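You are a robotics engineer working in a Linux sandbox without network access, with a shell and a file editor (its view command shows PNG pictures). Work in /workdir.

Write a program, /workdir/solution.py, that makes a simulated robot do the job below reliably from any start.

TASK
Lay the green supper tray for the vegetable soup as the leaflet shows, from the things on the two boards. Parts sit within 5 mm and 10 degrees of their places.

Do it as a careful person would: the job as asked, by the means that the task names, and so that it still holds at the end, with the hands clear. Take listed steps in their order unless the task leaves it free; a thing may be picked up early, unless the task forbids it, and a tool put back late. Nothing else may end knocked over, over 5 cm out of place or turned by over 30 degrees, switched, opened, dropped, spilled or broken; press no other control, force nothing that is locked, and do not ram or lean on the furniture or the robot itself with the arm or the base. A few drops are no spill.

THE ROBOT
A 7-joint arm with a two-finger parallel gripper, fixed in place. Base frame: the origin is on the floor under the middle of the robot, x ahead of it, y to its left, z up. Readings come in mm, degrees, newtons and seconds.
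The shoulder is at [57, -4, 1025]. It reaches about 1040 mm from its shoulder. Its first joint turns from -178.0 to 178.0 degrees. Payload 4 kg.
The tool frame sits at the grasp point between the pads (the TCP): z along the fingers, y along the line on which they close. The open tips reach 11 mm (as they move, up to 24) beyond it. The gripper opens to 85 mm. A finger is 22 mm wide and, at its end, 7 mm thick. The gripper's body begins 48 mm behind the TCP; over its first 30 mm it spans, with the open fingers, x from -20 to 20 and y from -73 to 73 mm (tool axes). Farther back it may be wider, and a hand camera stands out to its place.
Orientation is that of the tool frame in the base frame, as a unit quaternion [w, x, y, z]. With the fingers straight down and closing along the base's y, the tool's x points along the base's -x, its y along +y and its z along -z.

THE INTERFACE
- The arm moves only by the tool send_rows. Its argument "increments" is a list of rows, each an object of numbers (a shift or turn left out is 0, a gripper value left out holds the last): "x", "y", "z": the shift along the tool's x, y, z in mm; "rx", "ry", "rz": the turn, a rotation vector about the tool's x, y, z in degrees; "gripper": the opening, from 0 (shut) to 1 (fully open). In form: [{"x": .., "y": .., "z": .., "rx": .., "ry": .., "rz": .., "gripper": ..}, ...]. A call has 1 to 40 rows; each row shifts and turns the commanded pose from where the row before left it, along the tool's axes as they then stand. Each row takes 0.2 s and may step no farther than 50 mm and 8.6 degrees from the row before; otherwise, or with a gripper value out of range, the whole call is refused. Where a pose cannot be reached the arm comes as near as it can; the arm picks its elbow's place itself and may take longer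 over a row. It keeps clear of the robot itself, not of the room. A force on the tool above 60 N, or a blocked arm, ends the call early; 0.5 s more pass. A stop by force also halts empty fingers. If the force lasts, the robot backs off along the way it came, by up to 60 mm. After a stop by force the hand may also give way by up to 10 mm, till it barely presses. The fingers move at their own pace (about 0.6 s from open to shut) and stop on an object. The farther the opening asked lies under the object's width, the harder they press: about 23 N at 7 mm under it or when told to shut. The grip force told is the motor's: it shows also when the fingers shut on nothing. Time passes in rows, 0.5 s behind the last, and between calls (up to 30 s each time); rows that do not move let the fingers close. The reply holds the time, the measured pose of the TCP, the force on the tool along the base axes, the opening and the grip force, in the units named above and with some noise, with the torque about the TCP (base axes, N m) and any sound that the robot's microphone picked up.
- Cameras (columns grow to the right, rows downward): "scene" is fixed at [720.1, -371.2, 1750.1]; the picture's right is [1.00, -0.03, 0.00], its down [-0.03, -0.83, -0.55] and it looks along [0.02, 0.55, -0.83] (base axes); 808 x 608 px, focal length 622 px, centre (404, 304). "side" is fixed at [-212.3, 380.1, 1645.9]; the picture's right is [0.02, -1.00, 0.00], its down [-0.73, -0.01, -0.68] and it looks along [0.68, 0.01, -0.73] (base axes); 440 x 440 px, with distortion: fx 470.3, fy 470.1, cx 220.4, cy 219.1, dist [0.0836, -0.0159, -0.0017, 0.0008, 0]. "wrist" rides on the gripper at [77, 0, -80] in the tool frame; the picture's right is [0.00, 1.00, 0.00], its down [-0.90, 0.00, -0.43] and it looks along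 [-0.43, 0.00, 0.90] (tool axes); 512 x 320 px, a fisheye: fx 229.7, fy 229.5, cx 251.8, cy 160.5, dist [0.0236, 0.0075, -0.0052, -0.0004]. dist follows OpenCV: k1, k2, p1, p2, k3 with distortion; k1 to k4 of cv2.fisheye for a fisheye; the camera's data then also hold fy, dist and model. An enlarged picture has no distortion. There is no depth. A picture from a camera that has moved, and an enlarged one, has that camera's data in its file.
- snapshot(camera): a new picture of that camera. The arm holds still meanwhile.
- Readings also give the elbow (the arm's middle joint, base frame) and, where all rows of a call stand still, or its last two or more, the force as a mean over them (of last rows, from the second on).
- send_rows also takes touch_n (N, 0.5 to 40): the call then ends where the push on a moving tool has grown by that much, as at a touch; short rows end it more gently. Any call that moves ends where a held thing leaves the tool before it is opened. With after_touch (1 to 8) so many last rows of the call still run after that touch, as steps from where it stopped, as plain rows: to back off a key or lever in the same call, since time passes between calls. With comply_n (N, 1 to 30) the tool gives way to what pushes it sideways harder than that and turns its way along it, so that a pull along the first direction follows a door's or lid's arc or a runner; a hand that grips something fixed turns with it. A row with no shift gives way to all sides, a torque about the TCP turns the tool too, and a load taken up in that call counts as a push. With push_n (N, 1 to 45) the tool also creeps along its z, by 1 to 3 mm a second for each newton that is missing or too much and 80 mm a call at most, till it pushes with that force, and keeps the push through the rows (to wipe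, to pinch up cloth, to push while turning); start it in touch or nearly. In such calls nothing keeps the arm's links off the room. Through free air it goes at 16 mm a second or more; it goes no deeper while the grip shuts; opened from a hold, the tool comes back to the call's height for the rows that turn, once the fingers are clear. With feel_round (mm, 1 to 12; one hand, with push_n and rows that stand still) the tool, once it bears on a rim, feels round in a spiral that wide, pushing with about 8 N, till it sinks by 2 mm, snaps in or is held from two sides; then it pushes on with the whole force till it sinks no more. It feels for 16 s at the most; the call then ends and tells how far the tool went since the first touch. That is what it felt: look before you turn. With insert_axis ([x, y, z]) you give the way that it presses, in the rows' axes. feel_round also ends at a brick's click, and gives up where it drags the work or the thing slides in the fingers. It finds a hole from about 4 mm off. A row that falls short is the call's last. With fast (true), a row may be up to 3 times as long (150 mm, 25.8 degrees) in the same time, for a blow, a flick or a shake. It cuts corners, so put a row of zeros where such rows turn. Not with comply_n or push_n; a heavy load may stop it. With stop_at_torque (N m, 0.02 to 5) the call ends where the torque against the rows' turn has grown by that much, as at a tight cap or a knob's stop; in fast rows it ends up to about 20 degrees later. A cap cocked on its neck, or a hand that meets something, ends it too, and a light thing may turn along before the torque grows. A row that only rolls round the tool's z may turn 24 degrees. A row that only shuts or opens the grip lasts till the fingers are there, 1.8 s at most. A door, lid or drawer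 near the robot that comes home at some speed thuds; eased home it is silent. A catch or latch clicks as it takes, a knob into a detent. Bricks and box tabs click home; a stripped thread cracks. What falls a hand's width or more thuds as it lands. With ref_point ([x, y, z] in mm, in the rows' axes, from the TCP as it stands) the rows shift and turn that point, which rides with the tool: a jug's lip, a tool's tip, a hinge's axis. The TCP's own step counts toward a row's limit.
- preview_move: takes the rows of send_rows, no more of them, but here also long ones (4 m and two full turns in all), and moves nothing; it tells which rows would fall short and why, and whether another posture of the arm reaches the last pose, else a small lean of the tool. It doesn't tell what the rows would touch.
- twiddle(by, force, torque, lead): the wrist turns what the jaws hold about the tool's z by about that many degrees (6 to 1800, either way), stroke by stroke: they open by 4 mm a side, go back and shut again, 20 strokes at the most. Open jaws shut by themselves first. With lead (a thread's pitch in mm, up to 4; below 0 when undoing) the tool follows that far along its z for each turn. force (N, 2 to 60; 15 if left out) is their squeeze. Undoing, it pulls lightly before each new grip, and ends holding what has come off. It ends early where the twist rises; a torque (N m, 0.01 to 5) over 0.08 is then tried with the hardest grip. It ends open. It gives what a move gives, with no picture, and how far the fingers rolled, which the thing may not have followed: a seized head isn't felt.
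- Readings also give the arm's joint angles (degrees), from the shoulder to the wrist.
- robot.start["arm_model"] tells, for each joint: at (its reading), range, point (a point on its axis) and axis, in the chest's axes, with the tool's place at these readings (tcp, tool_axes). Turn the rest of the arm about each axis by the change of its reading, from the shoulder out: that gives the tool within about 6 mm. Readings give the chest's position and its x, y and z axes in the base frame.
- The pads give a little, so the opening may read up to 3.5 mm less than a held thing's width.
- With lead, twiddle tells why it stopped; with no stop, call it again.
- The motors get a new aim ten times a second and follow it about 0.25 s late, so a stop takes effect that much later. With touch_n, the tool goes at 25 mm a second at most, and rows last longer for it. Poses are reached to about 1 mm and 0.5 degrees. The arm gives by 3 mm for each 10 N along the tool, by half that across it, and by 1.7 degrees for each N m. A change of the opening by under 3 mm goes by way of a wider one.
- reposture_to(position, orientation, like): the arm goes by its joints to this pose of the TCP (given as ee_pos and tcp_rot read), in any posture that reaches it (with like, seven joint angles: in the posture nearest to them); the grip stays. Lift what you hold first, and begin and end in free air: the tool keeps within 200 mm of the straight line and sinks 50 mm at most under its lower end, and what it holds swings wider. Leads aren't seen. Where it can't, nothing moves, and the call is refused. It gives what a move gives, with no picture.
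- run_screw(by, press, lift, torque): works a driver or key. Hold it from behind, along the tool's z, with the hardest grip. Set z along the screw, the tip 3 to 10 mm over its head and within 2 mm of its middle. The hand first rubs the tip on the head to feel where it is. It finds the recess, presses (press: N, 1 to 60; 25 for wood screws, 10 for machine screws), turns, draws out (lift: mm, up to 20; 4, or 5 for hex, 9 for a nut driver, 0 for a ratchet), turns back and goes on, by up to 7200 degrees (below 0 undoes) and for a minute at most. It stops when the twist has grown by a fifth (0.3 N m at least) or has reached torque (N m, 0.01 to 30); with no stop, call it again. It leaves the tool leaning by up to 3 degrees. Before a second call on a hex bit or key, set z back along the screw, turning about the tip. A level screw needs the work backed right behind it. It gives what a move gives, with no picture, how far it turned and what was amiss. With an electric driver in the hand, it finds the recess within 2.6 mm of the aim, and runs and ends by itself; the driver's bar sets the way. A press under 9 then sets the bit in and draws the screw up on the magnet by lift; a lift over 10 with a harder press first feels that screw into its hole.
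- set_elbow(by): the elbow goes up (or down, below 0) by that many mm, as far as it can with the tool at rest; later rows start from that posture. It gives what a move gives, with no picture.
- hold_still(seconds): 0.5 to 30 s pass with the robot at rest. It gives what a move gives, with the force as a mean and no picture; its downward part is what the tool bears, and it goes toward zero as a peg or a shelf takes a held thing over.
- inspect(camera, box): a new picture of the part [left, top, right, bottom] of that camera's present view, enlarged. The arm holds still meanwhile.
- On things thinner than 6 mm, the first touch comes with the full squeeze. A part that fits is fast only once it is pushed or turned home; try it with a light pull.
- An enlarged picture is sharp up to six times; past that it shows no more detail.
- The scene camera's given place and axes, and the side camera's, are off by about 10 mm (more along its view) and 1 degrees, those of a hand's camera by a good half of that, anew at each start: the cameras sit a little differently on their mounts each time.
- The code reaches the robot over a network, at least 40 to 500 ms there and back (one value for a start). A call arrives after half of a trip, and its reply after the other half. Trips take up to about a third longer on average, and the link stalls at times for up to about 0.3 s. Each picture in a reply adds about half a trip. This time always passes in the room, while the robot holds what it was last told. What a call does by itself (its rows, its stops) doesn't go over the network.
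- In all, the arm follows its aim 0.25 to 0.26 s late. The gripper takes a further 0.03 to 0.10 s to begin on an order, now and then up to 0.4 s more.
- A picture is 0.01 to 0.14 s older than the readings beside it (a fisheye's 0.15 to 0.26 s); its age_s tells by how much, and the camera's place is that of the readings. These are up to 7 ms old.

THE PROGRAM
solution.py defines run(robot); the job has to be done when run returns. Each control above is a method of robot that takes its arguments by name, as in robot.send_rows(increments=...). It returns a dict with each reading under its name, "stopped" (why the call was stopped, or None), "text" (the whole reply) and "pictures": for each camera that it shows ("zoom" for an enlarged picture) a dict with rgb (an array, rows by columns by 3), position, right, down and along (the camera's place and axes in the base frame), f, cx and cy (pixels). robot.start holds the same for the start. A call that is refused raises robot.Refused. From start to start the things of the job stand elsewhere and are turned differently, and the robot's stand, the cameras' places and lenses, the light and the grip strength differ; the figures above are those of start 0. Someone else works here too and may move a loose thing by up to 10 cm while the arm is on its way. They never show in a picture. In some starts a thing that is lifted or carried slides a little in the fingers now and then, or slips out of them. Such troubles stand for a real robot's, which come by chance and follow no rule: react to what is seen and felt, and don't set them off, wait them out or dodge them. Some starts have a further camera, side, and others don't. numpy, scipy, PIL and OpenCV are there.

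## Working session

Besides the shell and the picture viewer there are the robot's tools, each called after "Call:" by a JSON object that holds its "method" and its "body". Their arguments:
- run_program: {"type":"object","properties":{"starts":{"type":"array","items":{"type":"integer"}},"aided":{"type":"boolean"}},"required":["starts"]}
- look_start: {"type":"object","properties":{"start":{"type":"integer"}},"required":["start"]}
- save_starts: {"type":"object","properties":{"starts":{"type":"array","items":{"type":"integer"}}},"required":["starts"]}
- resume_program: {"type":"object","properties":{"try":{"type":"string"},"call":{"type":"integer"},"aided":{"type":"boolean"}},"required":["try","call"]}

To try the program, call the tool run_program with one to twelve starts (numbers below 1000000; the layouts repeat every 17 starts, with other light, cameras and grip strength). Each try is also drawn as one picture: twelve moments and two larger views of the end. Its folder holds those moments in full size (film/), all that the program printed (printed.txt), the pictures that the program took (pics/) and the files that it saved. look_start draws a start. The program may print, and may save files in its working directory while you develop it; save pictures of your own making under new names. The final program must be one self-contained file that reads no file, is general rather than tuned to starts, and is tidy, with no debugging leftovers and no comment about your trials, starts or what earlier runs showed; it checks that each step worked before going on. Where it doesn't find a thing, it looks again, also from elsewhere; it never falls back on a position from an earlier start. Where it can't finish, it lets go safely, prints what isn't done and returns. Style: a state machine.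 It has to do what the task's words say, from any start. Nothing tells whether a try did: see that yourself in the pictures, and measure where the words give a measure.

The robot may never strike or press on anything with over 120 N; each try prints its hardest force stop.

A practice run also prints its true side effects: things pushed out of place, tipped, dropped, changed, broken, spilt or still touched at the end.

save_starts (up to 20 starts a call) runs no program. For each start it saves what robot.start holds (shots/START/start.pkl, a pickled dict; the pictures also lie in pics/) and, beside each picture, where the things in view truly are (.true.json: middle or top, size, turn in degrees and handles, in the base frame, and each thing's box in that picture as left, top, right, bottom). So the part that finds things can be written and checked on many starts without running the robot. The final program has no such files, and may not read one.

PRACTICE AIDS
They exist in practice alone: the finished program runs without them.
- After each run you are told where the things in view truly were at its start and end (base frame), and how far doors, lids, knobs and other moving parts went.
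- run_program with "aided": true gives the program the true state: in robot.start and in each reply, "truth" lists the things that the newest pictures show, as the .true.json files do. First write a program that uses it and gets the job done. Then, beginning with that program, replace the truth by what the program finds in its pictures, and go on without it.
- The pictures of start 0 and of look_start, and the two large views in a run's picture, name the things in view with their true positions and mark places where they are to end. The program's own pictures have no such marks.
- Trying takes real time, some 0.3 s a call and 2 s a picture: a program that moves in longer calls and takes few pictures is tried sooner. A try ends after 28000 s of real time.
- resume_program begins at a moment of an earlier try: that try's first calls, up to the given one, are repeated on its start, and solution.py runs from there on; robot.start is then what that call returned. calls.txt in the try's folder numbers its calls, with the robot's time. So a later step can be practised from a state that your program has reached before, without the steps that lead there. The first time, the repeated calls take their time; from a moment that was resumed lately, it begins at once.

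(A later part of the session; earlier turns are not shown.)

```bash
cd /workdir; cat src/a_head.py src/b_shapes.py src/c_arm.py
```

```text
"""Lays the green supper tray as the leaflet "Soup place setting" shows.

Every thing is a known shape whose pose is fitted to pictures of the hand camera.
A state machine (class Job) takes the leaflet's steps in order; for each part it
looks, plans a grasp, picks, carries, looks again, sets down and checks the result.
Lengths are in mm, angles in degrees, poses are 4 x 4 matrices in the base frame.
"""
from dataclasses import dataclass, field
from functools import lru_cache

import cv2
import numpy as np
from scipy.optimize import least_squares
from scipy.spatial import ConvexHull
from scipy.spatial.transform import Rotation

UP = np.array([0.0, 0.0, 1.0])


# ---------------------------------------------------------------- poses

def shift(x=0.0, y=0.0, z=0.0):
    pose = np.eye(4)
    pose[:3, 3] = x, y, z
    return pose


def turn(x=0.0, y=0.0, z=0.0):
    """The pose of a rotation vector."""
    pose = np.eye(4)
    pose[:3, :3] = Rotation.from_rotvec([x, y, z], degrees=True).as_matrix()
    return pose


def inverse(pose):
    return np.linalg.inv(pose)


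def apply(pose, points):
    return np.asarray(points, float) @ pose[:3, :3].T + pose[:3, 3]


def unit(vectors):
    vectors = np.asarray(vectors, float)
    return vectors / np.maximum(np.linalg.norm(vectors, axis=-1, keepdims=True), 1e-9)


def wrap(angle, period=360.0):
    return (angle + period / 2) % period - period / 2


def bearing(vector):
    return float(np.degrees(np.arctan2(vector[1], vector[0])))


def yaw(pose):
    return bearing(pose[:3, 0])


def angle_between(a, b):
    return float(np.degrees(np.arccos(np.clip(unit(a) @ unit(b), -1, 1))))


def rotation_vector(pose):
    return Rotation.from_matrix(pose[:3, :3]).as_rotvec(degrees=True)


def swing(a, b):
    """The shortest turn that takes direction a to direction b."""
    return turn(*(unit(np.cross(a, b)) * angle_between(a, b)))


def distance(a, b):
    return float(np.linalg.norm(a[:3, 3] - b[:3, 3]))


def downward(heading, pitch=0.0, roll=0.0):
    """Fingers down with the camera towards heading; pitch points them towards the camera's side."""
    return turn(z=heading) @ turn(x=180) @ turn(y=pitch) @ turn(x=roll)


# ---------------------------------------------------------------- shapes

class Solid:
    """A convex body: its corners, bounding planes, edges and the colour that it shows."""

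    def __init__(self, corners, colour=None):
        hull = ConvexHull(corners)
        self.colour = colour
        self.corners = hull.points[hull.vertices]
        self.planes = np.unique(hull.equations.round(4), axis=0)
        self.triangles = hull.points[hull.simplices]
        self.normals = hull.equations[:, :3]
        edges = [(*np.delete(hull.simplices[face], k), face, other)
                 for face, others in enumerate(hull.neighbors) for k, other in enumerate(others)
                 if face < other and self.normals[face] @ self.normals[other] < 0.99999]
        edges = np.array(edges)
        self.edges = hull.points[edges[:, :2]]
        self.edge_normals = self.normals[edges[:, 2:]]

    def span(self, origins, directions):
        """Where lines enter and leave the body; they miss it where the entry lies past the exit."""
        slope = directions @ self.planes[:, :3].T
        slope = np.where(np.abs(slope) < 1e-7, 1e-7, slope)
        at = -(origins @ self.planes[:, :3].T + self.planes[:, 3]) / slope
        return np.where(slope < 0, at, -np.inf).max(-1), np.where(slope > 0, at, np.inf).min(-1)

    def surface(self, spacing):
        """Points spread evenly over the faces, with their normals."""
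        a, b, c = self.triangles.transpose(1, 0, 2)
        areas = np.cumsum(np.linalg.norm(np.cross(b - a, c - a), axis=1) / 2)
        k = np.arange(max(8, int(areas[-1] / spacing ** 2))) + 0.5
        face = np.searchsorted(areas, k / len(k) * areas[-1])
        s, t = np.sqrt(k * 0.7549 % 1)[:, None], (k * 0.5698 % 1)[:, None]
        return a[face] * (1 - s) + s * (b[face] * (1 - t) + c[face] * t), self.normals[face]


def along_segments(segments, spacing):
    """Evenly spaced points on line segments, and the segment that each lies on."""
    lengths = np.linalg.norm(segments[:, 1] - segments[:, 0], axis=1)
    ends = np.cumsum(lengths)
    at = np.arange(spacing / 2, ends[-1] if len(ends) else 0, spacing)
    k = np.searchsorted(ends, at)
    back = ((ends[k] - at) / lengths[k])[:, None]
    return segments[k, 1] * (1 - back) + segments[k, 0] * back, k


def box(xs, ys, zs):
    return [(x, y, z) for x in xs for y in ys for z in zs]


def circle(radius, z, x=0.0, count=40):
    a = np.arange(count) * 2 * np.pi / count
    return np.column_stack([x + radius * np.cos(a), radius * np.sin(a), np.full(count, float(z))])


def revolve(profile, count=32):
    return np.vstack([circle(radius, z, count=count) for radius, z in profile])


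def rounded(length, width, radius, z):
    """The outline of a rectangle with round corners."""
    a = np.radians([quarter * 90 + step for quarter in range(4) for step in range(0, 91, 15)])
    sx, sy = np.repeat([1, -1, -1, 1], 7), np.repeat([1, 1, -1, -1], 7)
    return np.column_stack([sx * (length / 2 - radius) + radius * np.cos(a),
                            sy * (width / 2 - radius) + radius * np.sin(a), np.full(28, float(z))])


def mirrored(half):
    """A closed outline from its half at y >= 0."""
    half = np.array(half, float)
    return np.vstack([half, (half * [1, -1, 1])[-2:0:-1]])


@dataclass(eq=False)
class Shape:
    """A kind of thing; its origin is the middle of its foot as it stands in the leaflet."""
    kind: str
    solids: list
    symmetry: float                              # the turn that leaves it the same; 0 if round
    lines: list = field(default_factory=list)    # closed lines to be seen on it, besides its edges

    def __post_init__(self):
        self.corners = np.vstack([solid.corners for solid in self.solids])
        self.height = self.corners[:, 2].max()
        self.middle = np.array([0, 0, self.height / 2])
        self.radius = np.linalg.norm(self.corners - self.middle, axis=1).max()
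        self.points = np.vstack([self.corners] + [solid.surface(7)[0] for solid in self.solids])


def pot_shape(colour):
    return Shape('pot', [Solid(revolve([(14.5, 0), (15.5, 1), (15.5, 50), (12.3, 58.5), (1, 61)]), colour)], 0)


def cruet_shape(oil, label, cap):
    return Shape('cruet', [Solid(revolve([(17, 0), (18, 1), (18, 31)])),
                           Solid(revolve([(18.1, 31), (18.1, 60)]), label),
                           Solid(revolve([(18, 60), (18, 71), (9, 92)]), oil),
                           Solid(revolve([(8.8, 92), (8.8, 102)], 20)),
                           Solid(revolve([(10.6, 102), (10.6, 115), (9.6, 116)]), cap)], 0)


def rack_shape():
    fin = [(-5.85, 6), (5.85, 6), (-5.85, 24), (5.85, 24), (-1.5, 31), (1.5, 31)]
    fins = [Solid([(k * SLOT_PITCH + x, y, z) for x, z in fin for y in (-26.5, 26.5)], 'steel')
            for k in (-1.5, -0.5, 0.5, 1.5)]
    return Shape('rack', [Solid(box((-45, 45), (-27, 27), (0, 6)), 'steel')] + fins, 180)


def toast_shape():
    half = [(45.5, 0), (47.5, 45), (43, 51), (37, 55), (20, 57.3), (0, 58)]
    return Shape('toast', [Solid([(side * x, y, z) for x, z in half for side in (-1, 1)
                                  for y in (-5.4, 5.4)], 'toast')], 180)


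def spoon_shape():
    rim = mirrored([(-63.5, 0, 28), (-61.5, 6, 26.5), (-57, 11.5, 24), (-49, 16.5, 20), (-39, 18.6, 16),
                    (-29, 17.6, 12.5), (-19, 14.6, 10), (-9, 11, 8), (1, 8.5, 7), (13, 7, 6.5), (30, 6.5, 6),
                    (48, 6.8, 5), (57, 6.6, 4), (61.5, 4.2, 3), (63.3, 0, 2.5)])
    keel = np.array([(-52, 0, 12), (-35, 0, 3), (-14, 0, 0), (1, 0, 1), (13, 0, 2), (57, 0, 0)])
    whole = np.vstack([rim, keel])
    return Shape('spoon', [Solid(whole[(whole[:, 0] >= a) & (whole[:, 0] <= b)], 'yellow')
                           for a, b in ((-70, -9), (-9, 13), (13, 70))], 360, [rim])


SOCKETS = {'olive oil cruet': (-73, 19.25), 'salt pot': (-24, 16.75),
           'pepper pot': (24, 16.75), 'almond oil cruet': (73, 19.25)}   # place along the block, radius
SOCKET_FLOOR, BLOCK_TOP = 5.5, 26.0
SLOT_PITCH, SLOT_FLOOR = 25.5, 6.0
SAUCER_FLOOR, SAUCER_FOOT, SAUCER_SLOPE = 4.5, 31.0, 28.0
TRAY_FLOOR, BOARD_TOP = 3.2, 9.0
TRAY_WALL = ((-8.5, -3.7, -2.2, 0.0, 0.5), (TRAY_FLOOR, 9.6, 16, 16, 0))   # height by distance from the rim

TRAY = Shape('tray', [Solid(np.vstack([rounded(306, 201, 18, 0), rounded(320, 215, 25, 14.7)]), 'green')], 180)
BOARD = Shape('board', [Solid(np.vstack([rounded(280, 215, 12, z) for z in (0, BOARD_TOP)]), 'beech')], 180)
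BLOCK = Shape('block', [Solid(box((-100, 100), (-27, 27), (0, BLOCK_TOP)), 'walnut')], 180,
              [circle(radius, BLOCK_TOP, x) for x, radius in SOCKETS.values()])
SAUCER = Shape('saucer', [Solid(revolve([(SAUCER_FOOT, 0), (61, 18.3), (60.5, 19.5)], 64), 'yellow')], 0)
BOWL = Shape('bowl', [Solid(revolve([(24, 0), (39, 13), (47, 26), (50.5, 38), (52, 53.5)], 56), 'yellow')], 0,
             [circle(49.2, 53.6, count=56)])
TOAST = toast_shape()
SHAPES = {'cruet block': BLOCK, 'salt pot': pot_shape('white'), 'pepper pot': pot_shape('black'),
          'olive oil cruet': cruet_shape('olive', 'navy', 'red'),
          'almond oil cruet': cruet_shape('almond', 'purple', 'white'),
          'saucer': SAUCER, 'bowl': BOWL, 'toast rack': rack_shape(),
          'middle toast': TOAST, 'far toast': TOAST, 'near toast': TOAST, 'spoon': spoon_shape()}

# The leaflet, in the order of its steps: what each part stands on, and its pose there.
# The tray's x runs to the diner's right, its y away from the diner.
LEAFLET = {
    'cruet block': ('tray', shift(0, 66.7, TRAY_FLOOR)),
    **{name: ('cruet block', shift(SOCKETS[name][0], 0, SOCKET_FLOOR))
       for name in ('salt pot', 'pepper pot', 'olive oil cruet', 'almond oil cruet')},
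    'saucer': ('tray', shift(-82.8, -31, TRAY_FLOOR)),
    'bowl': ('saucer', shift(0, 0, SAUCER_FLOOR)),
    'toast rack': ('tray', shift(97.8, -31, TRAY_FLOOR) @ turn(z=90)),
    **{name: ('toast rack', shift(k * SLOT_PITCH, 0, SLOT_FLOOR) @ turn(z=-90))
       for name, k in (('middle toast', 0), ('far toast', 1), ('near toast', -1))},
    'spoon': ('tray', shift(13, -39, TRAY_FLOOR) @ turn(z=-90)),
}


# ---------------------------------------------------------------- the hand

CAMERA_IN_TOOL = np.array([[0, -0.9035, -0.4286, 77], [1, 0, 0, 0], [0, -0.4286, 0.9035, -80], [0, 0, 0, 1]])
FULL_OPENING, PAD_HALF_WIDTH = 85.0, 11.0


def fingertip(opening):
    """How far the tips reach beyond the TCP."""
    return float(np.sqrt(57.5 ** 2 - (opening / 2 - 5.7) ** 2) - 33)


@lru_cache(maxsize=None)
def hand_shape(opening):
    """The gripper and its cameras in the tool frame, at an opening in whole mm."""
    y, z = opening / 2, fingertip(opening)
    crank = np.interp(opening, (0, 45, 85), (57, 62, 62.5)), np.interp(opening, (0, 45, 85), (-65, -77, -89))

    def link(half_width, *joints):
        return [(x, jy + 7 * np.cos(a), jz + 7 * np.sin(a)) for x in (-half_width, half_width)
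                for jy, jz in joints for a in np.arange(8) * np.pi / 4]

    finger = [box((-11, 11), (y, y + 7), (z - 37.5, z)),
              box((-7.5, 7.5), (y + 7, y + 13.5), (z - 40, z - 6.5)),
              link(13.5, (y + 7.5, z - 44), (y + 26, z - 50), crank),
              link(13.5, (y + 7.5, z - 44), (13, -78)),
              link(19.5, (0.7 * y + 9, 0.7 * z - 54), (13, -78)),
              link(8, (31, -84), crank)]
    body = [box((-12, 12), (-16, 16), (-50,)) + box((-15, 15), (-42, 42), (-84, -103)),
            revolve([(38, -103), (38, -150), (46, -152), (46, -260)], 12),
            box((-55, -32), (-16, 16), (-121, -84)),
            box((37, 77), (-50, 50), (-169, -139)),
            apply(shift(81, 0, -101) @ turn(y=-25), box((-48, 14), (-14, 14), (-14, 14)))]
    parts = [np.array(part) * [1, side, 1] for part in finger for side in (-1, 1)] + body
    return Shape('hand', [Solid(part) for part in parts], 180)


# ---------------------------------------------------------------- the arm

SHOULDER = np.array([60.0, 0.0, 1025.0])
UPPER_ARM, FOREARM, WRIST_TO_TCP = 420.8, 314.4, 309.5
ROW_TIME, MAX_ROWS = 0.2, 40


def hand_angles(tool):
    """The hand's heading, counted on from the arm's own bearing, and its lean as a rotation vector."""
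    lean = swing(-UP, tool[:3, 2])
    arm = bearing(apply(tool, (0, 0, -WRIST_TO_TCP)) - SHOULDER)
    return arm + wrap(yaw(lean.T @ tool) - arm), rotation_vector(lean), arm


def between(a, b, shares):
    """Poses on the straight way from a to b; the hand never turns through the wrist's end stop."""
    (heading_a, lean_a, _), (heading_b, lean_b, _) = hand_angles(a), hand_angles(b)
    return [shift(*(a[:3, 3] * (1 - s) + b[:3, 3] * s)) @ turn(*(lean_a * (1 - s) + lean_b * s))
            @ downward(heading_a * (1 - s) + heading_b * s) for s in shares]


def reach_margin(tool):
    """How far a pose is from the arm's limits, in mm or degrees; below 0 it is out of reach."""
    wrist = apply(tool, (0, 0, -WRIST_TO_TCP)) - SHOULDER
    span = np.linalg.norm(wrist)
    if not 300 < span < 722:
        return min(span - 300, 722 - span)
    drop = np.degrees(np.arccos((FOREARM ** 2 + span ** 2 - UPPER_ARM ** 2) / (2 * FOREARM * span)))
    forearm = apply(turn(*(unit(np.cross(UP, wrist)) * drop)), wrist)
    heading, _, arm = hand_angles(tool)
    return min(722 - span, 2 * (110 - angle_between(forearm, tool[:3, 2])), 150 - abs(heading - arm))


def rows_through(start, poses):
    rows = []
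    for pose in poses:
        step = inverse(start) @ pose
        values = np.round([*step[:3, 3], *rotation_vector(step)], 4).tolist()
        rows.append(dict(zip(('x', 'y', 'z', 'rx', 'ry', 'rz'), values)))
        start = pose
    return rows


class Arm:
    """Moves the tool to poses in the base frame and keeps the newest readings."""

    def __init__(self, robot):
        self.robot = robot
        self.read(robot.start)
        self.aim = self.tool.copy()

    def read(self, reply):
        w, x, y, z = reply['tcp_rot']
        self.tool = shift(*reply['ee_pos'])
        self.tool[:3, :3] = Rotation.from_quat([x, y, z, w]).as_matrix()
        self.gap = reply['finger_gap']
        self.squeeze = reply['grasp_force']
        self.force = np.array(reply['contact_force'])
        self.joints = reply['joint angles']
        self.stopped = reply['stopped']

    def send(self, poses, openings=None, **options):
        """One row to each pose. Tells whether all rows ran."""
        for first in range(0, len(poses), MAX_ROWS):
            part = poses[first:first + MAX_ROWS]
            rows = rows_through(self.aim, part)
            for row, opening in zip(rows, [] if openings is None else openings[first:]):
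                row['gripper'] = float(np.clip(opening / FULL_OPENING, 0, 1))
            self.read(self.robot.send_rows(increments=rows, **options))
            self.aim = part[-1]
            if self.stopped or distance(self.aim, self.tool) > 12:
                self.aim = self.tool.copy()
                return False
        return True

    def eased(self, start, goal, speed):
        """Row poses from start to goal that begin and end gently."""
        coarse = between(start, goal, np.linspace(0, 1, 9))
        angle = sum(np.linalg.norm(rotation_vector(inverse(a) @ b)) for a, b in zip(coarse, coarse[1:]))
        count = int(np.ceil(1.6 * max(distance(start, goal) / speed, angle / 36) / ROW_TIME)) + 1
        return between(start, goal, (1 - np.cos(np.pi * np.arange(1, count + 1) / count)) / 2)

    def move(self, *goals, speed=220.0):
        """Through the goals in free air, and to rest."""
        poses = [self.aim]
        for goal in goals:
            poses += self.eased(poses[-1], goal, speed)
        return self.send(poses[1:] + [poses[-1]] * 2)

    def settle(self, goal, within=0.5):
        """Takes out what a move has left between the measured pose and the goal."""
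        for _ in range(3):
            if distance(self.tool, goal) < within and np.linalg.norm(rotation_vector(inverse(goal) @ self.tool)) < 0.5:
                break
            self.aim = self.tool.copy()
            if not self.move(goal):
                return False
        self.aim = goal
        return True

    def feel(self, goal, step, force):
        """Straight to the goal in short rows. Tells whether it got there untouched."""
        count = max(1, int(np.ceil(distance(self.aim, goal) / step)))
        return self.send(between(self.aim, goal, np.arange(1, count + 1) / count), touch_n=force)

    def open_to(self, opening):
        return self.send([self.aim], [opening])

    def can_follow(self, goals):
        poses = [self.aim]
        for goal in goals:
            count = 1 + int(abs(hand_angles(goal)[0] - hand_angles(poses[-1])[0]) // 45)
            poses += between(poses[-1], goal, np.arange(1, count + 1) / count)
        reply = self.robot.preview_move(increments=rows_through(self.aim, poses[1:MAX_ROWS + 1]))
        return reply

    def reposture(self, goal):
        """Goes to a pose by the joints, with the elbow up and the wrist unwound."""
        heading, _, arm = hand_angles(goal)
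        x, y, z, w = Rotation.from_matrix(goal[:3, :3]).as_quat().tolist()
        self.read(self.robot.reposture_to(position=goal[:3, 3].tolist(), orientation=[w, x, y, z],
                                          like=[arm, 25, 0, 85, 0, 55, heading - arm]))
        self.aim = self.tool.copy()
```

```bash
cd /workdir; cat src/d_plan.py dev/aided_job.py
```

```text
# ---------------------------------------------------------------- the room

@dataclass(eq=False)
class Thing:
    name: str
    shape: Shape
    pose: np.ndarray

    @property
    def middle(self):
        return apply(self.pose, self.shape.middle)

    @property
    def lean(self):
        return angle_between(self.pose[:3, 2], UP)


def outside_rounded(points, length, width, radius):
    """How far points lie outside a rectangle with round corners."""
    q = np.abs(points[..., :2]) - [length / 2 - radius, width / 2 - radius]
    return np.linalg.norm(np.maximum(q, 0), axis=-1) + np.minimum(q.max(-1), 0) - radius


class World:
    """What is known of the table: its height, the tray, the boards and the parts."""

    def __init__(self, table):
        self.table = table
        self.tray = None
        self.boards = []
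        self.parts = {}

    def floor(self, points):
        """The height of the table, board or tray under each point."""
        points = np.asarray(points, float)
        height = np.zeros(points.shape[:-1])
        for board in self.boards:
            height[outside_rounded(apply(inverse(board.pose), points), 280, 215, 12) < 0] = BOARD_TOP
        if self.tray:
            rim = outside_rounded(apply(inverse(self.tray.pose), points), 320, 215, 25)
            height = np.maximum(height, np.interp(rim, *TRAY_WALL))
        return self.table + height

    def place_of(self, name):
        """Where the leaflet wants a part, given where its base now stands."""
        base, pose = LEAFLET[name]
        return (self.tray if base == 'tray' else self.parts[base]).pose @ pose


class Relief:
    """A height map of the parts, grown by several margins, for keeping the hand clear of them."""
    CELL, MARGINS = 2.0, (0, 2, 4, 8, 14)
    WORK_MARGIN, CLUTTER_HEIGHT = 45.0, 110.0

    def __init__(self, world, without=None):
        self.world = world
        bases = np.vstack([apply(thing.pose, thing.shape.corners) for thing in [world.tray, *world.boards]])
        parts = np.array([thing.middle for thing in world.parts.values()])
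        self.origin = np.vstack([bases, parts])[:, :2].min(0) - 300
        size = self.cells(np.vstack([bases, parts]).max(0) + 300)
        heights = np.zeros(size, np.float32)
        for thing in world.parts.values():
            if thing is not without:
                for solid in thing.shape.solids:
                    self.draw(heights, thing.pose, solid)
        # Other tableware may stand anywhere but between the robot and the tray, the boards and the parts.
        free = np.zeros(size, np.uint8)
        around = np.vstack([bases, SHOULDER + circle(300, 0), *(part + circle(60, 0) for part in parts)])
        cv2.fillConvexPoly(free, cv2.convexHull(self.cells(around)[:, ::-1].astype(np.int32)), 1)
        heights[cv2.dilate(free, self.disc(self.WORK_MARGIN)) == 0] = world.table + self.CLUTTER_HEIGHT
        self.maps = [cv2.dilate(heights, self.disc(margin)) + margin for margin in self.MARGINS]

    def disc(self, radius):
        return cv2.getStructuringElement(cv2.MORPH_ELLIPSE, (2 * int(radius / self.CELL) + 1,) * 2)

    def cells(self, points):
        return np.round((points[..., :2] - self.origin) / self.CELL).astype(int)

    def draw(self, heights, pose, solid):
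        corners = self.cells(apply(pose, solid.corners))
        (i0, j0), (i1, j1) = corners.min(0), corners.max(0) + 1
        xy = np.stack(np.mgrid[i0:i1, j0:j1], -1) * self.CELL + self.origin
        low, high = solid.span(apply(inverse(pose), np.dstack([xy, np.zeros(xy.shape[:2])])), pose[2, :3])
        heights[i0:i1, j0:j1] = np.maximum(heights[i0:i1, j0:j1], np.where(low < high, high, 0))

    def above(self, points, level):
        """The least height of the points over the map with that margin."""
        i, j = np.clip(self.cells(points), 0, np.array(self.maps[0].shape) - 1).T
        return float((points[:, 2] - self.maps[level][i, j]).min())

    def clearance(self, points):
        """The widest margin that the points keep, or how deep they lie in something as a negative."""
        points = points[points[:, 2] < self.world.table + 140]
        if not len(points):
            return self.MARGINS[-1]
        depth = min(self.above(points, 0), (points[:, 2] - self.world.floor(points)).min())
        if depth < 0:
            return depth
        return max(margin for level, margin in enumerate(self.MARGINS) if self.above(points, level) >= 0)

    def route(self, start, goal, points, spare=8.0):
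        """Up, across and down from start to goal, no higher than the points riding on the tool need."""
        shares = np.linspace(0, 1, 5 + int(distance(start, goal) / 15))
        poses = between(start, goal, shares)
        least = []
        for pose in poses:
            riding = apply(pose, points)
            room = min(self.above(riding, -1), (riding[:, 2] - self.world.floor(riding)).min() - 10)
            least.append(pose[2, 3] + spare - room)
        height = max(least)
        return [shift(z=max(0, height - pose[2, 3])) @ pose for pose in (start, goal)] + [goal]


# ---------------------------------------------------------------- grasps

@dataclass(eq=False)
class Grasp:
    tool: np.ndarray       # the tool's pose in the thing's frame
    width: float           # of the thing between the pads
    opening: float         # before gripping
    merit: float = 0.0
    slide: float = 0.0     # how far the fingers come in along their own axis; else from above


def side_grasp(contact, heading, pitch, lowest, width, opening, merit=0.0):
    """Upright pads about a contact point, with the lowest corner of the tips at a given height."""
    tool = shift(*contact) @ downward(heading, pitch)
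    tip_height = lowest + PAD_HALF_WIDTH * abs(np.sin(np.radians(pitch)))
    beyond = (contact[2] - tip_height) / np.cos(np.radians(pitch))
    return Grasp(tool @ shift(z=beyond - fingertip(width)), width, opening, merit)


def rim_grasps(rim, lean, depth, offset, opening, merit=0.0, slide=0.0):
    """Pinches all round a rim (radius, height), the hand leaning outwards."""
    for around in range(0, 360, 15):
        for flip in (0, 180):
            tool = (turn(z=around) @ shift(rim[0], 0, rim[1]) @ turn(y=lean) @ shift(x=-offset)
                    @ downward(90 + flip) @ shift(z=depth - fingertip(3)))
            yield Grasp(tool, 3.0, opening, merit, slide)


def grasps_of(shape):
    """The ways to hold a kind of thing that stands as it should."""
    pitches, both, around = range(-30, 31, 5), (0, 180), range(0, 360, 15)
    if shape.kind == 'block':
        return [side_grasp((0, 0, 19), h, p, 9.5, 54, 70, -abs(p - 10) / 10) for h in both for p in pitches]
    if shape.kind == 'rack':
        return [side_grasp((0, 0, 17), h, p, 6, 53, 68, -abs(p - 5) / 5) for h in both for p in pitches]
    if shape.kind == 'toast':
        return [side_grasp((0, 0, 51), h, p, 42, 11, 21, -abs(p - 10) / 10) for h in both for p in pitches]
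    if shape.kind == 'pot':
        return [side_grasp((0, 0, 40), h, p, 27, 31, 45, -abs(p) / 5) for h in around for p in (-10, 0, 10, 20)]
    if shape.kind == 'cruet':
        return [side_grasp((0, 0, 60), h, p, 48, 36, 50, -abs(p) / 5) for h in around for p in (-10, 0, 10, 20)]
    if shape.kind == 'spoon':
        return [side_grasp((x, 0, 4), h, p, 0.8, width, width + 11, -abs(p) / 15 - x / 10)
                for x, width in ((2, 17), (10, 14.5), (18, 13.5), (26, 13)) for h in both for p in range(-40, 41, 10)]
    if shape.kind == 'bowl':
        return list(rim_grasps((50.6, 53.5), 6, 17, 0, 18))
    return [grasp for lean in (50, 45, 40, 35) for grasp in
            rim_grasps((61, 18.3), lean, 13, 6, 20, (lean - 50) / 4, slide=22)]


@dataclass(eq=False)
class Plan:
    grasp: Grasp
    pick: np.ndarray       # tool poses
    place: np.ndarray
    goal: np.ndarray       # the thing's pose at its place
    score: float


def release_opening(grasp):
    return grasp.opening if grasp.width < 5 else grasp.width + 7


def rate_pose(relief, tool, grasp, opening, lift):
    """How good a tool pose is to come to and leave; None if it is out of reach."""
    backed = tool @ shift(z=-grasp.slide)
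    margin = min(reach_margin(tool), reach_margin(shift(z=lift) @ backed))
    if margin < 0:
        return None
    points = np.vstack([hand_shape(round(size)).points for size in (opening, grasp.width)])
    clear = min(relief.clearance(apply(pose, points)) for pose in ([tool, backed] if grasp.slide else [tool]))
    heading, _, arm = hand_angles(tool)
    return (4 * np.sqrt(clear) if clear >= 0 else 4 * clear - 4) + min(margin, 30) / 10 - abs(heading - arm) / 60


def plans_for(world, thing, goal):
    """Ways to take a thing to its goal, the best first."""
    relief = Relief(world, without=thing)
    grasps = grasps_of(thing.shape)
    lift = 90.0
    picks = [(rate_pose(relief, thing.pose @ g.tool, g, g.opening, lift), g) for g in grasps]
    picks = sorted((pair for pair in picks if pair[0] is not None), key=lambda pair: -pair[0] - pair[1].merit)
    plans = []
    for rating, grasp in picks[:12]:
        for spin in np.arange(0, 360, thing.shape.symmetry or 15):
            turned = goal @ turn(z=spin)
            there = rate_pose(relief, turned @ grasp.tool, grasp, release_opening(grasp), lift)
            if there is not None:
                score = rating + there + grasp.merit - abs(wrap(spin)) / 90
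                plans.append(Plan(grasp, thing.pose @ grasp.tool, turned @ grasp.tool, turned, score))
    return sorted(plans, key=lambda plan: -plan.score)

import pickle
NAMES={'cruet block':'cruet block','salt pot':'salt pot','pepper pot':'pepper pot','olive oil cruet':'olive oil cruet','almond oil cruet':'almond oil cruet','yellow saucer':'saucer','yellow bowl':'bowl','toast rack':'toast rack','yellow spoon':'spoon'}
def true_pose(t,shape):
    c=t['centre']; z=c[2]-(11 if shape.kind=='spoon' else t['size'][2]/2)
    return shift(c[0],c[1],z)@turn(z=t['yaw']-(90 if shape.kind=='rack' else 0))
def absorb(world,truth):
    for t in truth:
        n=NAMES.get(t['name'])
        if t['name']=='green supper tray': world.tray=Thing('tray',TRAY,true_pose(t,TRAY))
        elif n: world.parts[n]=Thing(n,SHAPES[n],true_pose(t,SHAPES[n])) if n not in world.parts else world.parts[n]; world.parts[n].pose=true_pose(t,SHAPES[n]); world.parts[n].t=t
        elif t['name']=='toast half':
            ts=[world.parts[k] for k in ('near toast','middle toast','far toast') if k in world.parts]
            if len(ts)<3: k=('near toast','middle toast','far toast')[len(ts)]; world.parts[k]=Thing(k,TOAST,true_pose(t,TOAST)); world.parts[k].t=t
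            else:
                b=min(ts,key=lambda q:np.linalg.norm(q.middle-t['centre'])); b.pose=true_pose(t,TOAST); b.t=t
def world_from(truth):
    w=World(730.); absorb(w,truth)
    s=w.parts['saucer'].pose; b=w.parts['cruet block'].pose
    w.boards=[Thing('board',BOARD,s@shift(73,-38,-9)),Thing('board',BOARD,b@shift(25,-70,-9))]
    return w
def view_pose(target,dist,heading,pitch=25):
    best=None
    for dh in (0,-30,30,-60,60,-90,90,-120,120):
      for p in (pitch,pitch+10,pitch+20):
        R=downward(heading+dh,p); T=shift(*(np.asarray(target)-apply(R@CAMERA_IN_TOOL,(0,0,dist))))@R
        if reach_margin(T)>5: return T
class Dev:
    def __init__(s,robot):
        s.robot=robot; s.arm=Arm(robot); s.log=[]; s.world=world_from(robot.start['truth'])
        read=s.arm.read
        def rd(reply):
            read(reply)
            extra=[l for l in reply['text'].split('\n') if not l.startswith(('time','ee_pos','tcp_rot','contact_f','moment','finger_gap','grasp_f','joint','elbow','chest','stopped in row'))]
            if extra or (reply['stopped'] and 'as much as was asked' not in reply['stopped']): print('   !!',reply['time'],reply['stopped'],extra)
            s.t=reply['time']
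        s.arm.read=rd
    def look(s,tag,P=None,half=100):
        if P is None: box=[76,0,436,320]
        else:
            q=apply(inverse(s.arm.tool@CAMERA_IN_TOOL),P); r=np.hypot(q[0],q[1]); c=np.array([252,160])+230*np.arctan2(r,q[2])*q[:2]/max(r,1e-6); h=230*np.arctan(half/np.linalg.norm(q))
            box=[int(v) for v in (max(0,c[0]-h),max(0,c[1]-h),min(512,c[0]+h),min(320,c[1]+h))]
        rep=s.robot.inspect(camera='wrist',box=box); pic=dict(rep['pictures']['zoom']); pic['jpg']=cv2.imencode('.jpg',pic.pop('rgb'),[1,97,cv2.IMWRITE_JPEG_SAMPLING_FACTOR,cv2.IMWRITE_JPEG_SAMPLING_FACTOR_444])[1]
        old={n:t.pose.copy() for n,t in s.world.parts.items()}; old['tray']=s.world.tray.pose
        absorb(s.world,rep['truth'])
        for n,t in list(s.world.parts.items())+[('tray',s.world.tray)]:
            if distance(old[n],t.pose)>2.5 and (n!=s.cur or tag.endswith(('view','pre'))): print('   MOVED',n,(t.pose[:3,3]-old[n][:3,3]).round(1),round(yaw(t.pose)-yaw(old[n])),'at',tag,s.t)
        s.log.append(dict(tag=tag,pic=pic,tool=s.arm.tool.copy(),gap=s.arm.gap,truth=rep['truth']))
    def st(s,tag,th=None):
        a=s.arm; x=''
        if th is not None: x=f"inhand {apply(inverse(a.tool),th.t['centre']).round(1)} yaw {wrap(th.t['yaw']-yaw(a.tool)):.0f} tilt {th.t['tilt']} c {th.t['centre']}"
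        print(f'  {tag} t={s.t} gap {a.gap} sq {a.squeeze} F {a.force} err {(a.tool[:3,3]-a.aim[:3,3]).round(1)} j {np.round(a.joints).astype(int).tolist()}',x)
    def travel(s,goal,pts,without=None,speed=220):
        way=Relief(s.world,without).route(s.arm.aim,goal,pts)
        if min(reach_margin(p) for p in way)<-8: print('   REACH',[round(reach_margin(p)) for p in way])
        return s.arm.move(*way,speed=speed)
    def step(s,name):
        a,w=s.arm,s.world; th=w.parts[name]; s.cur=name; hand=lambda:hand_shape(round(a.gap)).points
        s.travel(view_pose(th.middle,230,bearing(th.middle)),hand()); s.look(name+' view',th.middle,130)
        plan=plans_for(w,th,w.place_of(name))[0]; g=plan.grasp
        print(name,'score',round(plan.score,1),'pick',np.round(hand_angles(plan.pick)[0]),hand_angles(plan.pick)[1].round(),'place',np.round(hand_angles(plan.place)[0]),hand_angles(plan.place)[1].round())
        a.open_to(g.opening)
        def hover(pick):
            b=pick@shift(z=-g.slide); low=apply(b,hand())[:,2].min()
            return shift(z=max(10,th.pose[2,3]+th.shape.height+12-low))@b,b
        pre,b=hover(plan.pick); s.travel(pre,hand())
        for _ in range(3):
            was=th.pose.copy(); s.look(name+' pre',th.middle,th.shape.radius+25)
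            if distance(was,th.pose)<3: break
            plan=plans_for(w,th,w.place_of(name))[0]; g=plan.grasp; pre,b=hover(plan.pick); s.travel(pre,hand())
        pick=th.pose@g.tool; pre,b=hover(pick); a.settle(pre)
        ok=a.feel(b,5,4)
        if g.slide and ok: a.settle(b); ok=a.feel(pick,3,4)
        s.st('down %s'%ok,th); s.look(name+' around',th.middle,th.shape.radius+15); s.st('around',th)
        a.open_to(7.5 if th.shape.kind=='toast' else 0); s.st('shut')
        held=inverse(a.tool)@th.pose
        if g.slide:
            held=inverse(g.tool); lean=angle_between(-g.tool[:3,2],UP); piv=apply(g.tool,(0,0,fingertip(3)-6)); ax=unit(np.cross(UP,piv))
            rimp=unit(piv*[1,1,0])*61+[0,0,18.3]; mid=apply(g.tool,(0,0,fingertip(3)-13))
            held=inverse(g.tool)@shift(*mid)@turn(*(ax*-(90-SAUCER_SLOPE-lean)))@shift(*-rimp)
        a.move(shift(z=30)@a.aim,speed=80); s.look(name+' lifted',apply(a.tool@held,th.shape.middle),th.shape.radius+15); s.st('lifted',th)
        spin=inverse(w.place_of(name))@plan.goal; spin[:3,3]=0
        goal=w.place_of(name)@spin
        place=goal@inverse(held); final=place
        if g.slide:
            final=goal@g.tool; tilted=final@held; foot=-unit(piv*[1,1,0])*SAUCER_FOOT
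            place=shift(*(apply(goal,foot)-apply(tilted,foot)))@final
        depth={'pot':20.5,'cruet':20.5,'toast':25}.get(th.shape.kind,8)
        pts=np.vstack([hand(),apply(held,th.shape.points)])
        over=shift(z=depth+6)@place
        s.travel(over,pts,th,150); a.settle(over); th.pose=a.tool@held
        s.look(name+' over',apply(a.tool@held,th.shape.middle),th.shape.radius+25); s.st('over',th)
        if a.gap<g.width*.4: print('   LOST'); raise KeyError
        ok=a.feel(shift(z=3)@place,2.5,3) and a.feel(shift(z=-4)@place,1,2.5)
        print('   touch',not ok,'at',(a.tool[:3,3]-place[:3,3]).round(1))
        s.look(name+' down',apply(a.tool@held,th.shape.middle),th.shape.radius+25); s.st('down',th)
        if g.slide:
            a.open_to(12); ps=between(a.aim,final,np.linspace(0,1,9)[1:]); a.send(ps,np.linspace(12,20,8)); a.move(final@shift(z=-g.slide),speed=50)
        else: a.open_to(release_opening(g))
        s.st('open')
        th.pose=goal; low=apply(a.aim,hand())[:,2].min()
        a.move(shift(z=max(10,goal[2,3]+th.shape.height+12-low))@a.aim,speed=80)
        a.open_to(85) if 0 else None
        s.travel(view_pose(th.middle,230,hand_angles(a.aim)[0]),hand()); a.open_to(85); s.look(name+' check',th.middle,130)
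        e=inverse(w.tray.pose)@th.pose; e0=inverse(w.tray.pose)@goal
        print('   RESULT',name,(e[:3,3]-e0[:3,3]).round(1),round(wrap(yaw(e)-yaw(e0))),'tilt',th.t['tilt'])
def run(robot):
    d=Dev(robot); a=d.arm; d.cur=None; c=d.world.tray.pose[:3,3]; az=bearing(c)
    try:
        a.reposture(view_pose(c,340,az)); d.st('home'); a.move(a.aim); d.look('survey')
        print(a.can_follow([shift(z=-50)@a.aim])); print(a.can_follow([shift(z=-50)@a.aim,shift(x=600)@a.aim,shift(z=-50)@a.aim]))
        for da,dh,p in ((-30,-20,25),(0,-70,0),(0,70,10),(32,30,25)):
            a.move(view_pose(apply(turn(z=da),c)*[1+abs(da)/250,1+abs(da)/250,1],330,az+dh,p)); d.look('survey')
        for name in LEAFLET: d.step(name)
        a.move(view_pose(c,340,az)); d.look('end')
    except KeyError: 
        a.move(shift(z=60)@a.aim); d.look('lost'); print(d.log[-1]['truth'])
    finally: pickle.dump(d.log,open('log.pkl','wb'))
```

View /workdir/start0/pics/000_scene.png

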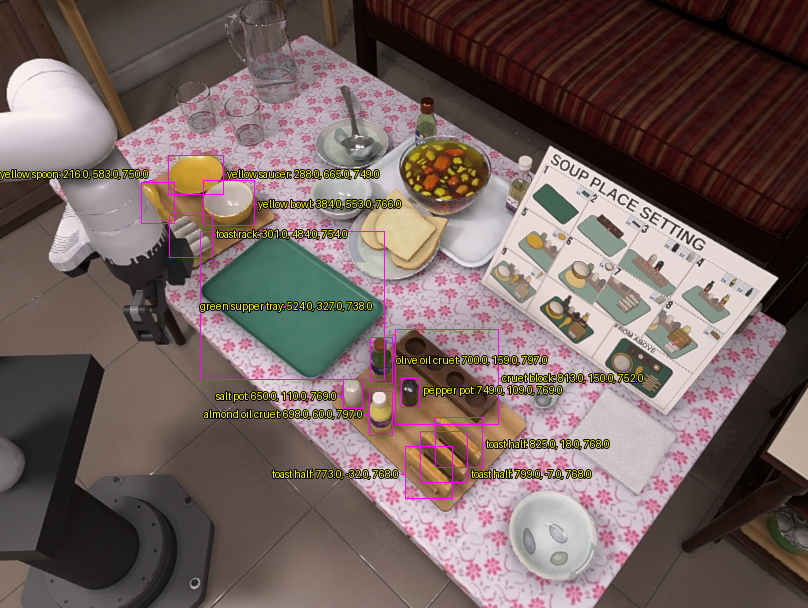

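```bash
cd /workdir; cat dev/cam.py dev/mont.py dev/showlog.py; python -c "
import pickle
s=pickle.load(open('shots/0/start.pkl','rb'))
print(s.keys())
"; cat shots/0/pics/*scene.true.json | head -c 5000; ls shots/0 shots/0/pics pics
```

```text
import numpy as np, cv2
from scipy.spatial.transform import Rotation as Rot
from scipy.optimize import least_squares
class View:
    def __init__(s,pic,mount=np.zeros(6)):
        s.pic=pic; s.rgb=pic['rgb']; s.R0=np.array([pic['right'],pic['down'],pic['along']]).T; s.p0=np.array(pic['position'],float)
        s.f=np.array([pic['f'],pic.get('fy',pic['f'])]); s.c=np.array([pic['cx'],pic['cy']])-.5; s.fish=pic.get('model')=='fisheye'; s.k=pic.get('dist')
        s.set(mount)
    def set(s,m):
        s.p=s.p0+s.R0@m[:3]; s.R=s.R0@Rot.from_rotvec(np.radians(m[3:6])).as_matrix()
    def th(s,t):
        k=s.k;t2=t*t; return t*(1+t2*(k[0]+t2*(k[1]+t2*(k[2]+t2*k[3]))))
    def proj(s,P):
        q=(np.asarray(P,float)-s.p)@s.R
        if s.fish:
            r=np.maximum(np.hypot(q[...,0],q[...,1]),1e-9); return s.c+s.f*q[...,:2]*(s.th(np.minimum(np.arctan2(r,q[...,2]),1.5))/r)[...,None]
        return s.c+s.f*q[...,:2]/np.maximum(q[...,2:],1e-3)
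    def local(s,px):
        a=(np.asarray(px,float)-s.c)/s.f
        if s.fish:
            d=np.maximum(np.linalg.norm(a,axis=-1),1e-9); t=d.copy()
            for _ in range(6): t=t-(s.th(t)-d)
            return np.concatenate([a*(np.sin(t)/d)[...,None],np.cos(t)[...,None]],-1)
        return np.concatenate([a,np.ones(a.shape[:-1]+(1,))],-1)
    def ray(s,px): return s.local(px)@s.R.T
    def hit(s,px,z):
        d=s.ray(px); return s.p+d*((z-s.p[2])/d[...,2])[...,None]
    def rect(s,O,U,V,nu,nv):
        i,j=np.meshgrid(np.arange(nu),np.arange(nv)); P=np.asarray(O)+i[...,None]*np.asarray(U)+j[...,None]*np.asarray(V)
        m=s.proj(P).astype('f'); return cv2.remap(s.rgb,m[...,0],m[...,1],cv2.INTER_CUBIC),m
def calibrate(pics,verbose=True,fixz=False):
    views=[View(p) for p in pics]; m=np.array([0,0,0,0,0,0,730.])
    for gate in (25,3):
        F=[]
        for v in views:
            v.set(m); O=np.array([v.p[0]-400,v.p[1]-400,m[6]]); im,mp=v.rect(O,[1,0,0],[0,1,0],800,800)
            g=im.astype('f'); pink=(g[...,0]-g[...,1])/(g.sum(2)+30)
            bright=(im.min(2)>60)&(im[...,2].astype(int)>0.85*im[...,1])
            ok=cv2.erode(bright.astype('u1'),np.ones((13,13)))
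            I=np.clip(pink*900+40,0,255).astype('u1')
            F.append((O,I,ok,mp))
        A=[]
        for a in range(len(views)):
            Oa,Ia,oka,_=F[a]
            pts=cv2.goodFeaturesToTrack(Ia,300,.1,18,mask=oka,blockSize=11).reshape(-1,2).astype(int)
            for b in range(a+1,len(views)):
                Ob,Ib,okb,_=F[b]; h=20
                for x,y in pts:
                    P=Oa+[x,y,0]; xb,yb=np.round(P-Ob)[:2].astype(int); H=h+gate
                    if min(x,y)<h or max(x,y)>=800-h or min(xb,yb)<H or max(xb,yb)>=800-H or not okb[yb,xb]: continue
                    r=cv2.matchTemplate(Ib[yb-H:yb+H+1,xb-H:xb+H+1],Ia[y-h:y+h+1,x-h:x+h+1],cv2.TM_CCOEFF_NORMED)
                    j,i=np.unravel_index(r.argmax(),r.shape)
                    if r[j,i]<.85 or min(i,j)==0 or max(i,j)==2*gate: continue
                    sub=lambda l,c,rr:0.5*(l-rr)/(l-2*c+rr)
                    Q=Ob+[xb+i-gate+sub(*r[j,i-1:i+2]),yb+j-gate+sub(*r[j-1:j+2,i]),0]
                    A.append((a,b,*views[a].local(views[a].proj(P)),*views[b].local(views[b].proj(Q))))
        A=np.array(A); ia,ib=A[:,0].astype(int),A[:,1].astype(int)
        def res(x):
            for v in views: v.set(x)
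            R=np.array([v.R for v in views]);p=np.array([v.p for v in views]); z=730 if fixz else x[6]
            def hit(i,l):
                d=np.einsum('nij,nj->ni',R[i],l); return (p[i]+d*((z-p[i,2])/d[:,2])[:,None])[:,:2]
            return (hit(ia,A[:,2:5])-hit(ib,A[:,5:8])).ravel()
        m=least_squares(res,m,loss='cauchy',f_scale=2 if gate>10 else .5).x
        r=res(m).reshape(-1,2)
        if verbose:
            print(len(A),m.round(2),np.median(np.abs(r)))
    if verbose:
        for a in range(len(views)):
            for b in range(a+1,len(views)):
                k=(ia==a)&(ib==b)
                if k.sum()>3: print(a,b,k.sum(),np.median(r[k],0).round(2),r[k].std(0).round(2))
    return m
import sys
from PIL import Image
def mont(files,out,cols=2,scale=1):
    ims=[Image.open(f).convert('RGB') for f in files]
    ims=[i.resize((int(i.width*scale),int(i.height*scale)),Image.LANCZOS) for i in ims]
    w=max(i.width for i in ims);h=max(i.height for i in ims)
    W=Image.new('RGB',(w*cols,h*((len(ims)+cols-1)//cols)))
    for k,i in enumerate(ims): W.paste(i,((k%cols)*w,(k//cols)*h))
    W.save(out)
if __name__=='__main__': mont(sys.argv[4:],sys.argv[1],int(sys.argv[2]),float(sys.argv[3]))
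import sys,pickle,cv2,numpy as np
def show(log,idx,out,cols=3,S=512):
    ims=[]
    for i in idx:
        im=log[i]['pic']['rgb']; f=S/max(im.shape[:2]); im=cv2.resize(im,None,fx=f,fy=f,interpolation=cv2.INTER_CUBIC)
        c=np.zeros((S,S,3),np.uint8); c[:im.shape[0],:im.shape[1]]=im; cv2.putText(c,f"{i} {log[i]['tag']}",(4,16),0,.5,(0,255,255),1); ims.append(c)
    while len(ims)%cols: ims.append(np.zeros((S,S,3),np.uint8))
    cv2.imwrite(out,np.vstack([np.hstack(ims[k:k+cols]) for k in range(0,len(ims),cols)])[:,:,::-1])
if __name__=='__main__':
    log=pickle.load(open(sys.argv[1]+'/log.pkl','rb'))
    show(log,eval(sys.argv[2]),'pics/a.png',*[int(a) for a in sys.argv[3:]])
dict_keys(['stopped', 'text', 'time', 'ee_pos', 'tcp_rot', 'contact_force', 'moment', 'finger_gap', 'grasp_force', 'joint angles', 'elbow', 'chest position', 'chest axes', 'pictures', 'arm_model'])
{"time_s": 0.0, "things": [{"name": "green supper tray", "centre": [524.0, 327.0, 738.0], "size": [320.0, 215.0, 16.0], "yaw": -41.0, "tilt": 0, "foot_top_z": [730.0, 746.0], "box": [200, 231, 384, 379]}, {"name": "cruet block", "centre": [813.0, 150.0, 752.0], "size": [200.0, 54.0, 26.0], "yaw": -46.0, "tilt": 0, "foot_top_z": [739.0, 765.0], "box": [395, 329, 498, 424]}, {"name": "olive oil cruet", "centre": [700.0, 159.0, 797.0], "size": [36.0, 36.0, 116.0], "yaw": -46.0, "tilt": 0, "foot_top_z": [739.0, 855.0], "box": [370, 337, 392, 383]}, {"name": "salt pot", "centre": [650.0, 110.0, 769.0], "size": [31.0, 31.0, 61.0], "yaw": -46.0, "tilt": 0, "foot_top_z": [739.0, 800.0], "box": [343, 379, 362, 408]}, {"name": "pepper pot", "centre": [749.0, 109.0, 769.0], "size": [31.0, 31.0, 61.0], "yaw": -46.0, "tilt": 0, "foot_top_z": [739.0, 800.0], "box": [401, 378, 419, 407]}, {"name": "almond oil cruet",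 "centre": [698.0, 60.0, 797.0], "size": [36.0, 36.0, 116.0], "yaw": -46.0, "tilt": 0, "foot_top_z": [739.0, 855.0], "box": [369, 391, 392, 435]}, {"name": "yellow saucer", "centre": [288.0, 665.0, 749.0], "size": [122.0, 122.0, 20.0], "yaw": -50.0, "tilt": 0, "foot_top_z": [739.0, 759.0], "box": [168, 155, 223, 194]}, {"name": "yellow bowl", "centre": [384.0, 553.0, 766.0], "size": [104.0, 104.0, 54.0], "yaw": -50.0, "tilt": 0, "foot_top_z": [739.0, 793.0], "box": [203, 180, 254, 225]}, {"name": "toast rack", "centre": [301.0, 484.0, 754.0], "size": [54.0, 90.0, 31.0], "yaw": 40.0, "tilt": 0, "foot_top_z": [739.0, 770.0], "box": [169, 215, 212, 257]}, {"name": "toast half", "centre": [773.0, -32.0, 768.0], "size": [96.0, 11.0, 58.0], "yaw": -46.0, "tilt": 0, "foot_top_z": [739.0, 797.0], "box": [405, 446, 452, 498]}, {"name": "toast half", "centre": [799.0, -7.0, 768.0], "size": [96.0, 11.0, 58.0], "yaw": -46.0, "tilt": 0, "foot_top_z": [739.0, 797.0], "box": [420, 431, 467, 482]}, {"name": "toast half", "centre": [825.0, 18.0, 768.0], "size": [96.0, 11.0, 58.0], "yaw": -46.0, "tilt": 0, "foot_top_z": [739.0, 797.0], "box": [435, 417, 482, 467]}, {"name": "yellow spoon", "centre": [216.0, 583.0, 750.0], "size": [125.0, 32.0, 38.0], "yaw": -50.0, "tilt": 23, "foot_top_z": [708.0, 792.0], "handles": [[239.0, 555.0, 742.0]], "box": [141, 182, 174, 223]}]}pics:
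a.png
b.png
m0.png
m1.png
m2.png
plan2.png
plan6.png
plan_avg.png

shots/0:
pics
start.pkl

shots/0/pics:
000_scene.json
000_scene.png
000_scene.true.json
000_side.json
000_side.png
000_side.true.json
000_wrist.json
000_wrist.png
000_wrist.true.json
```

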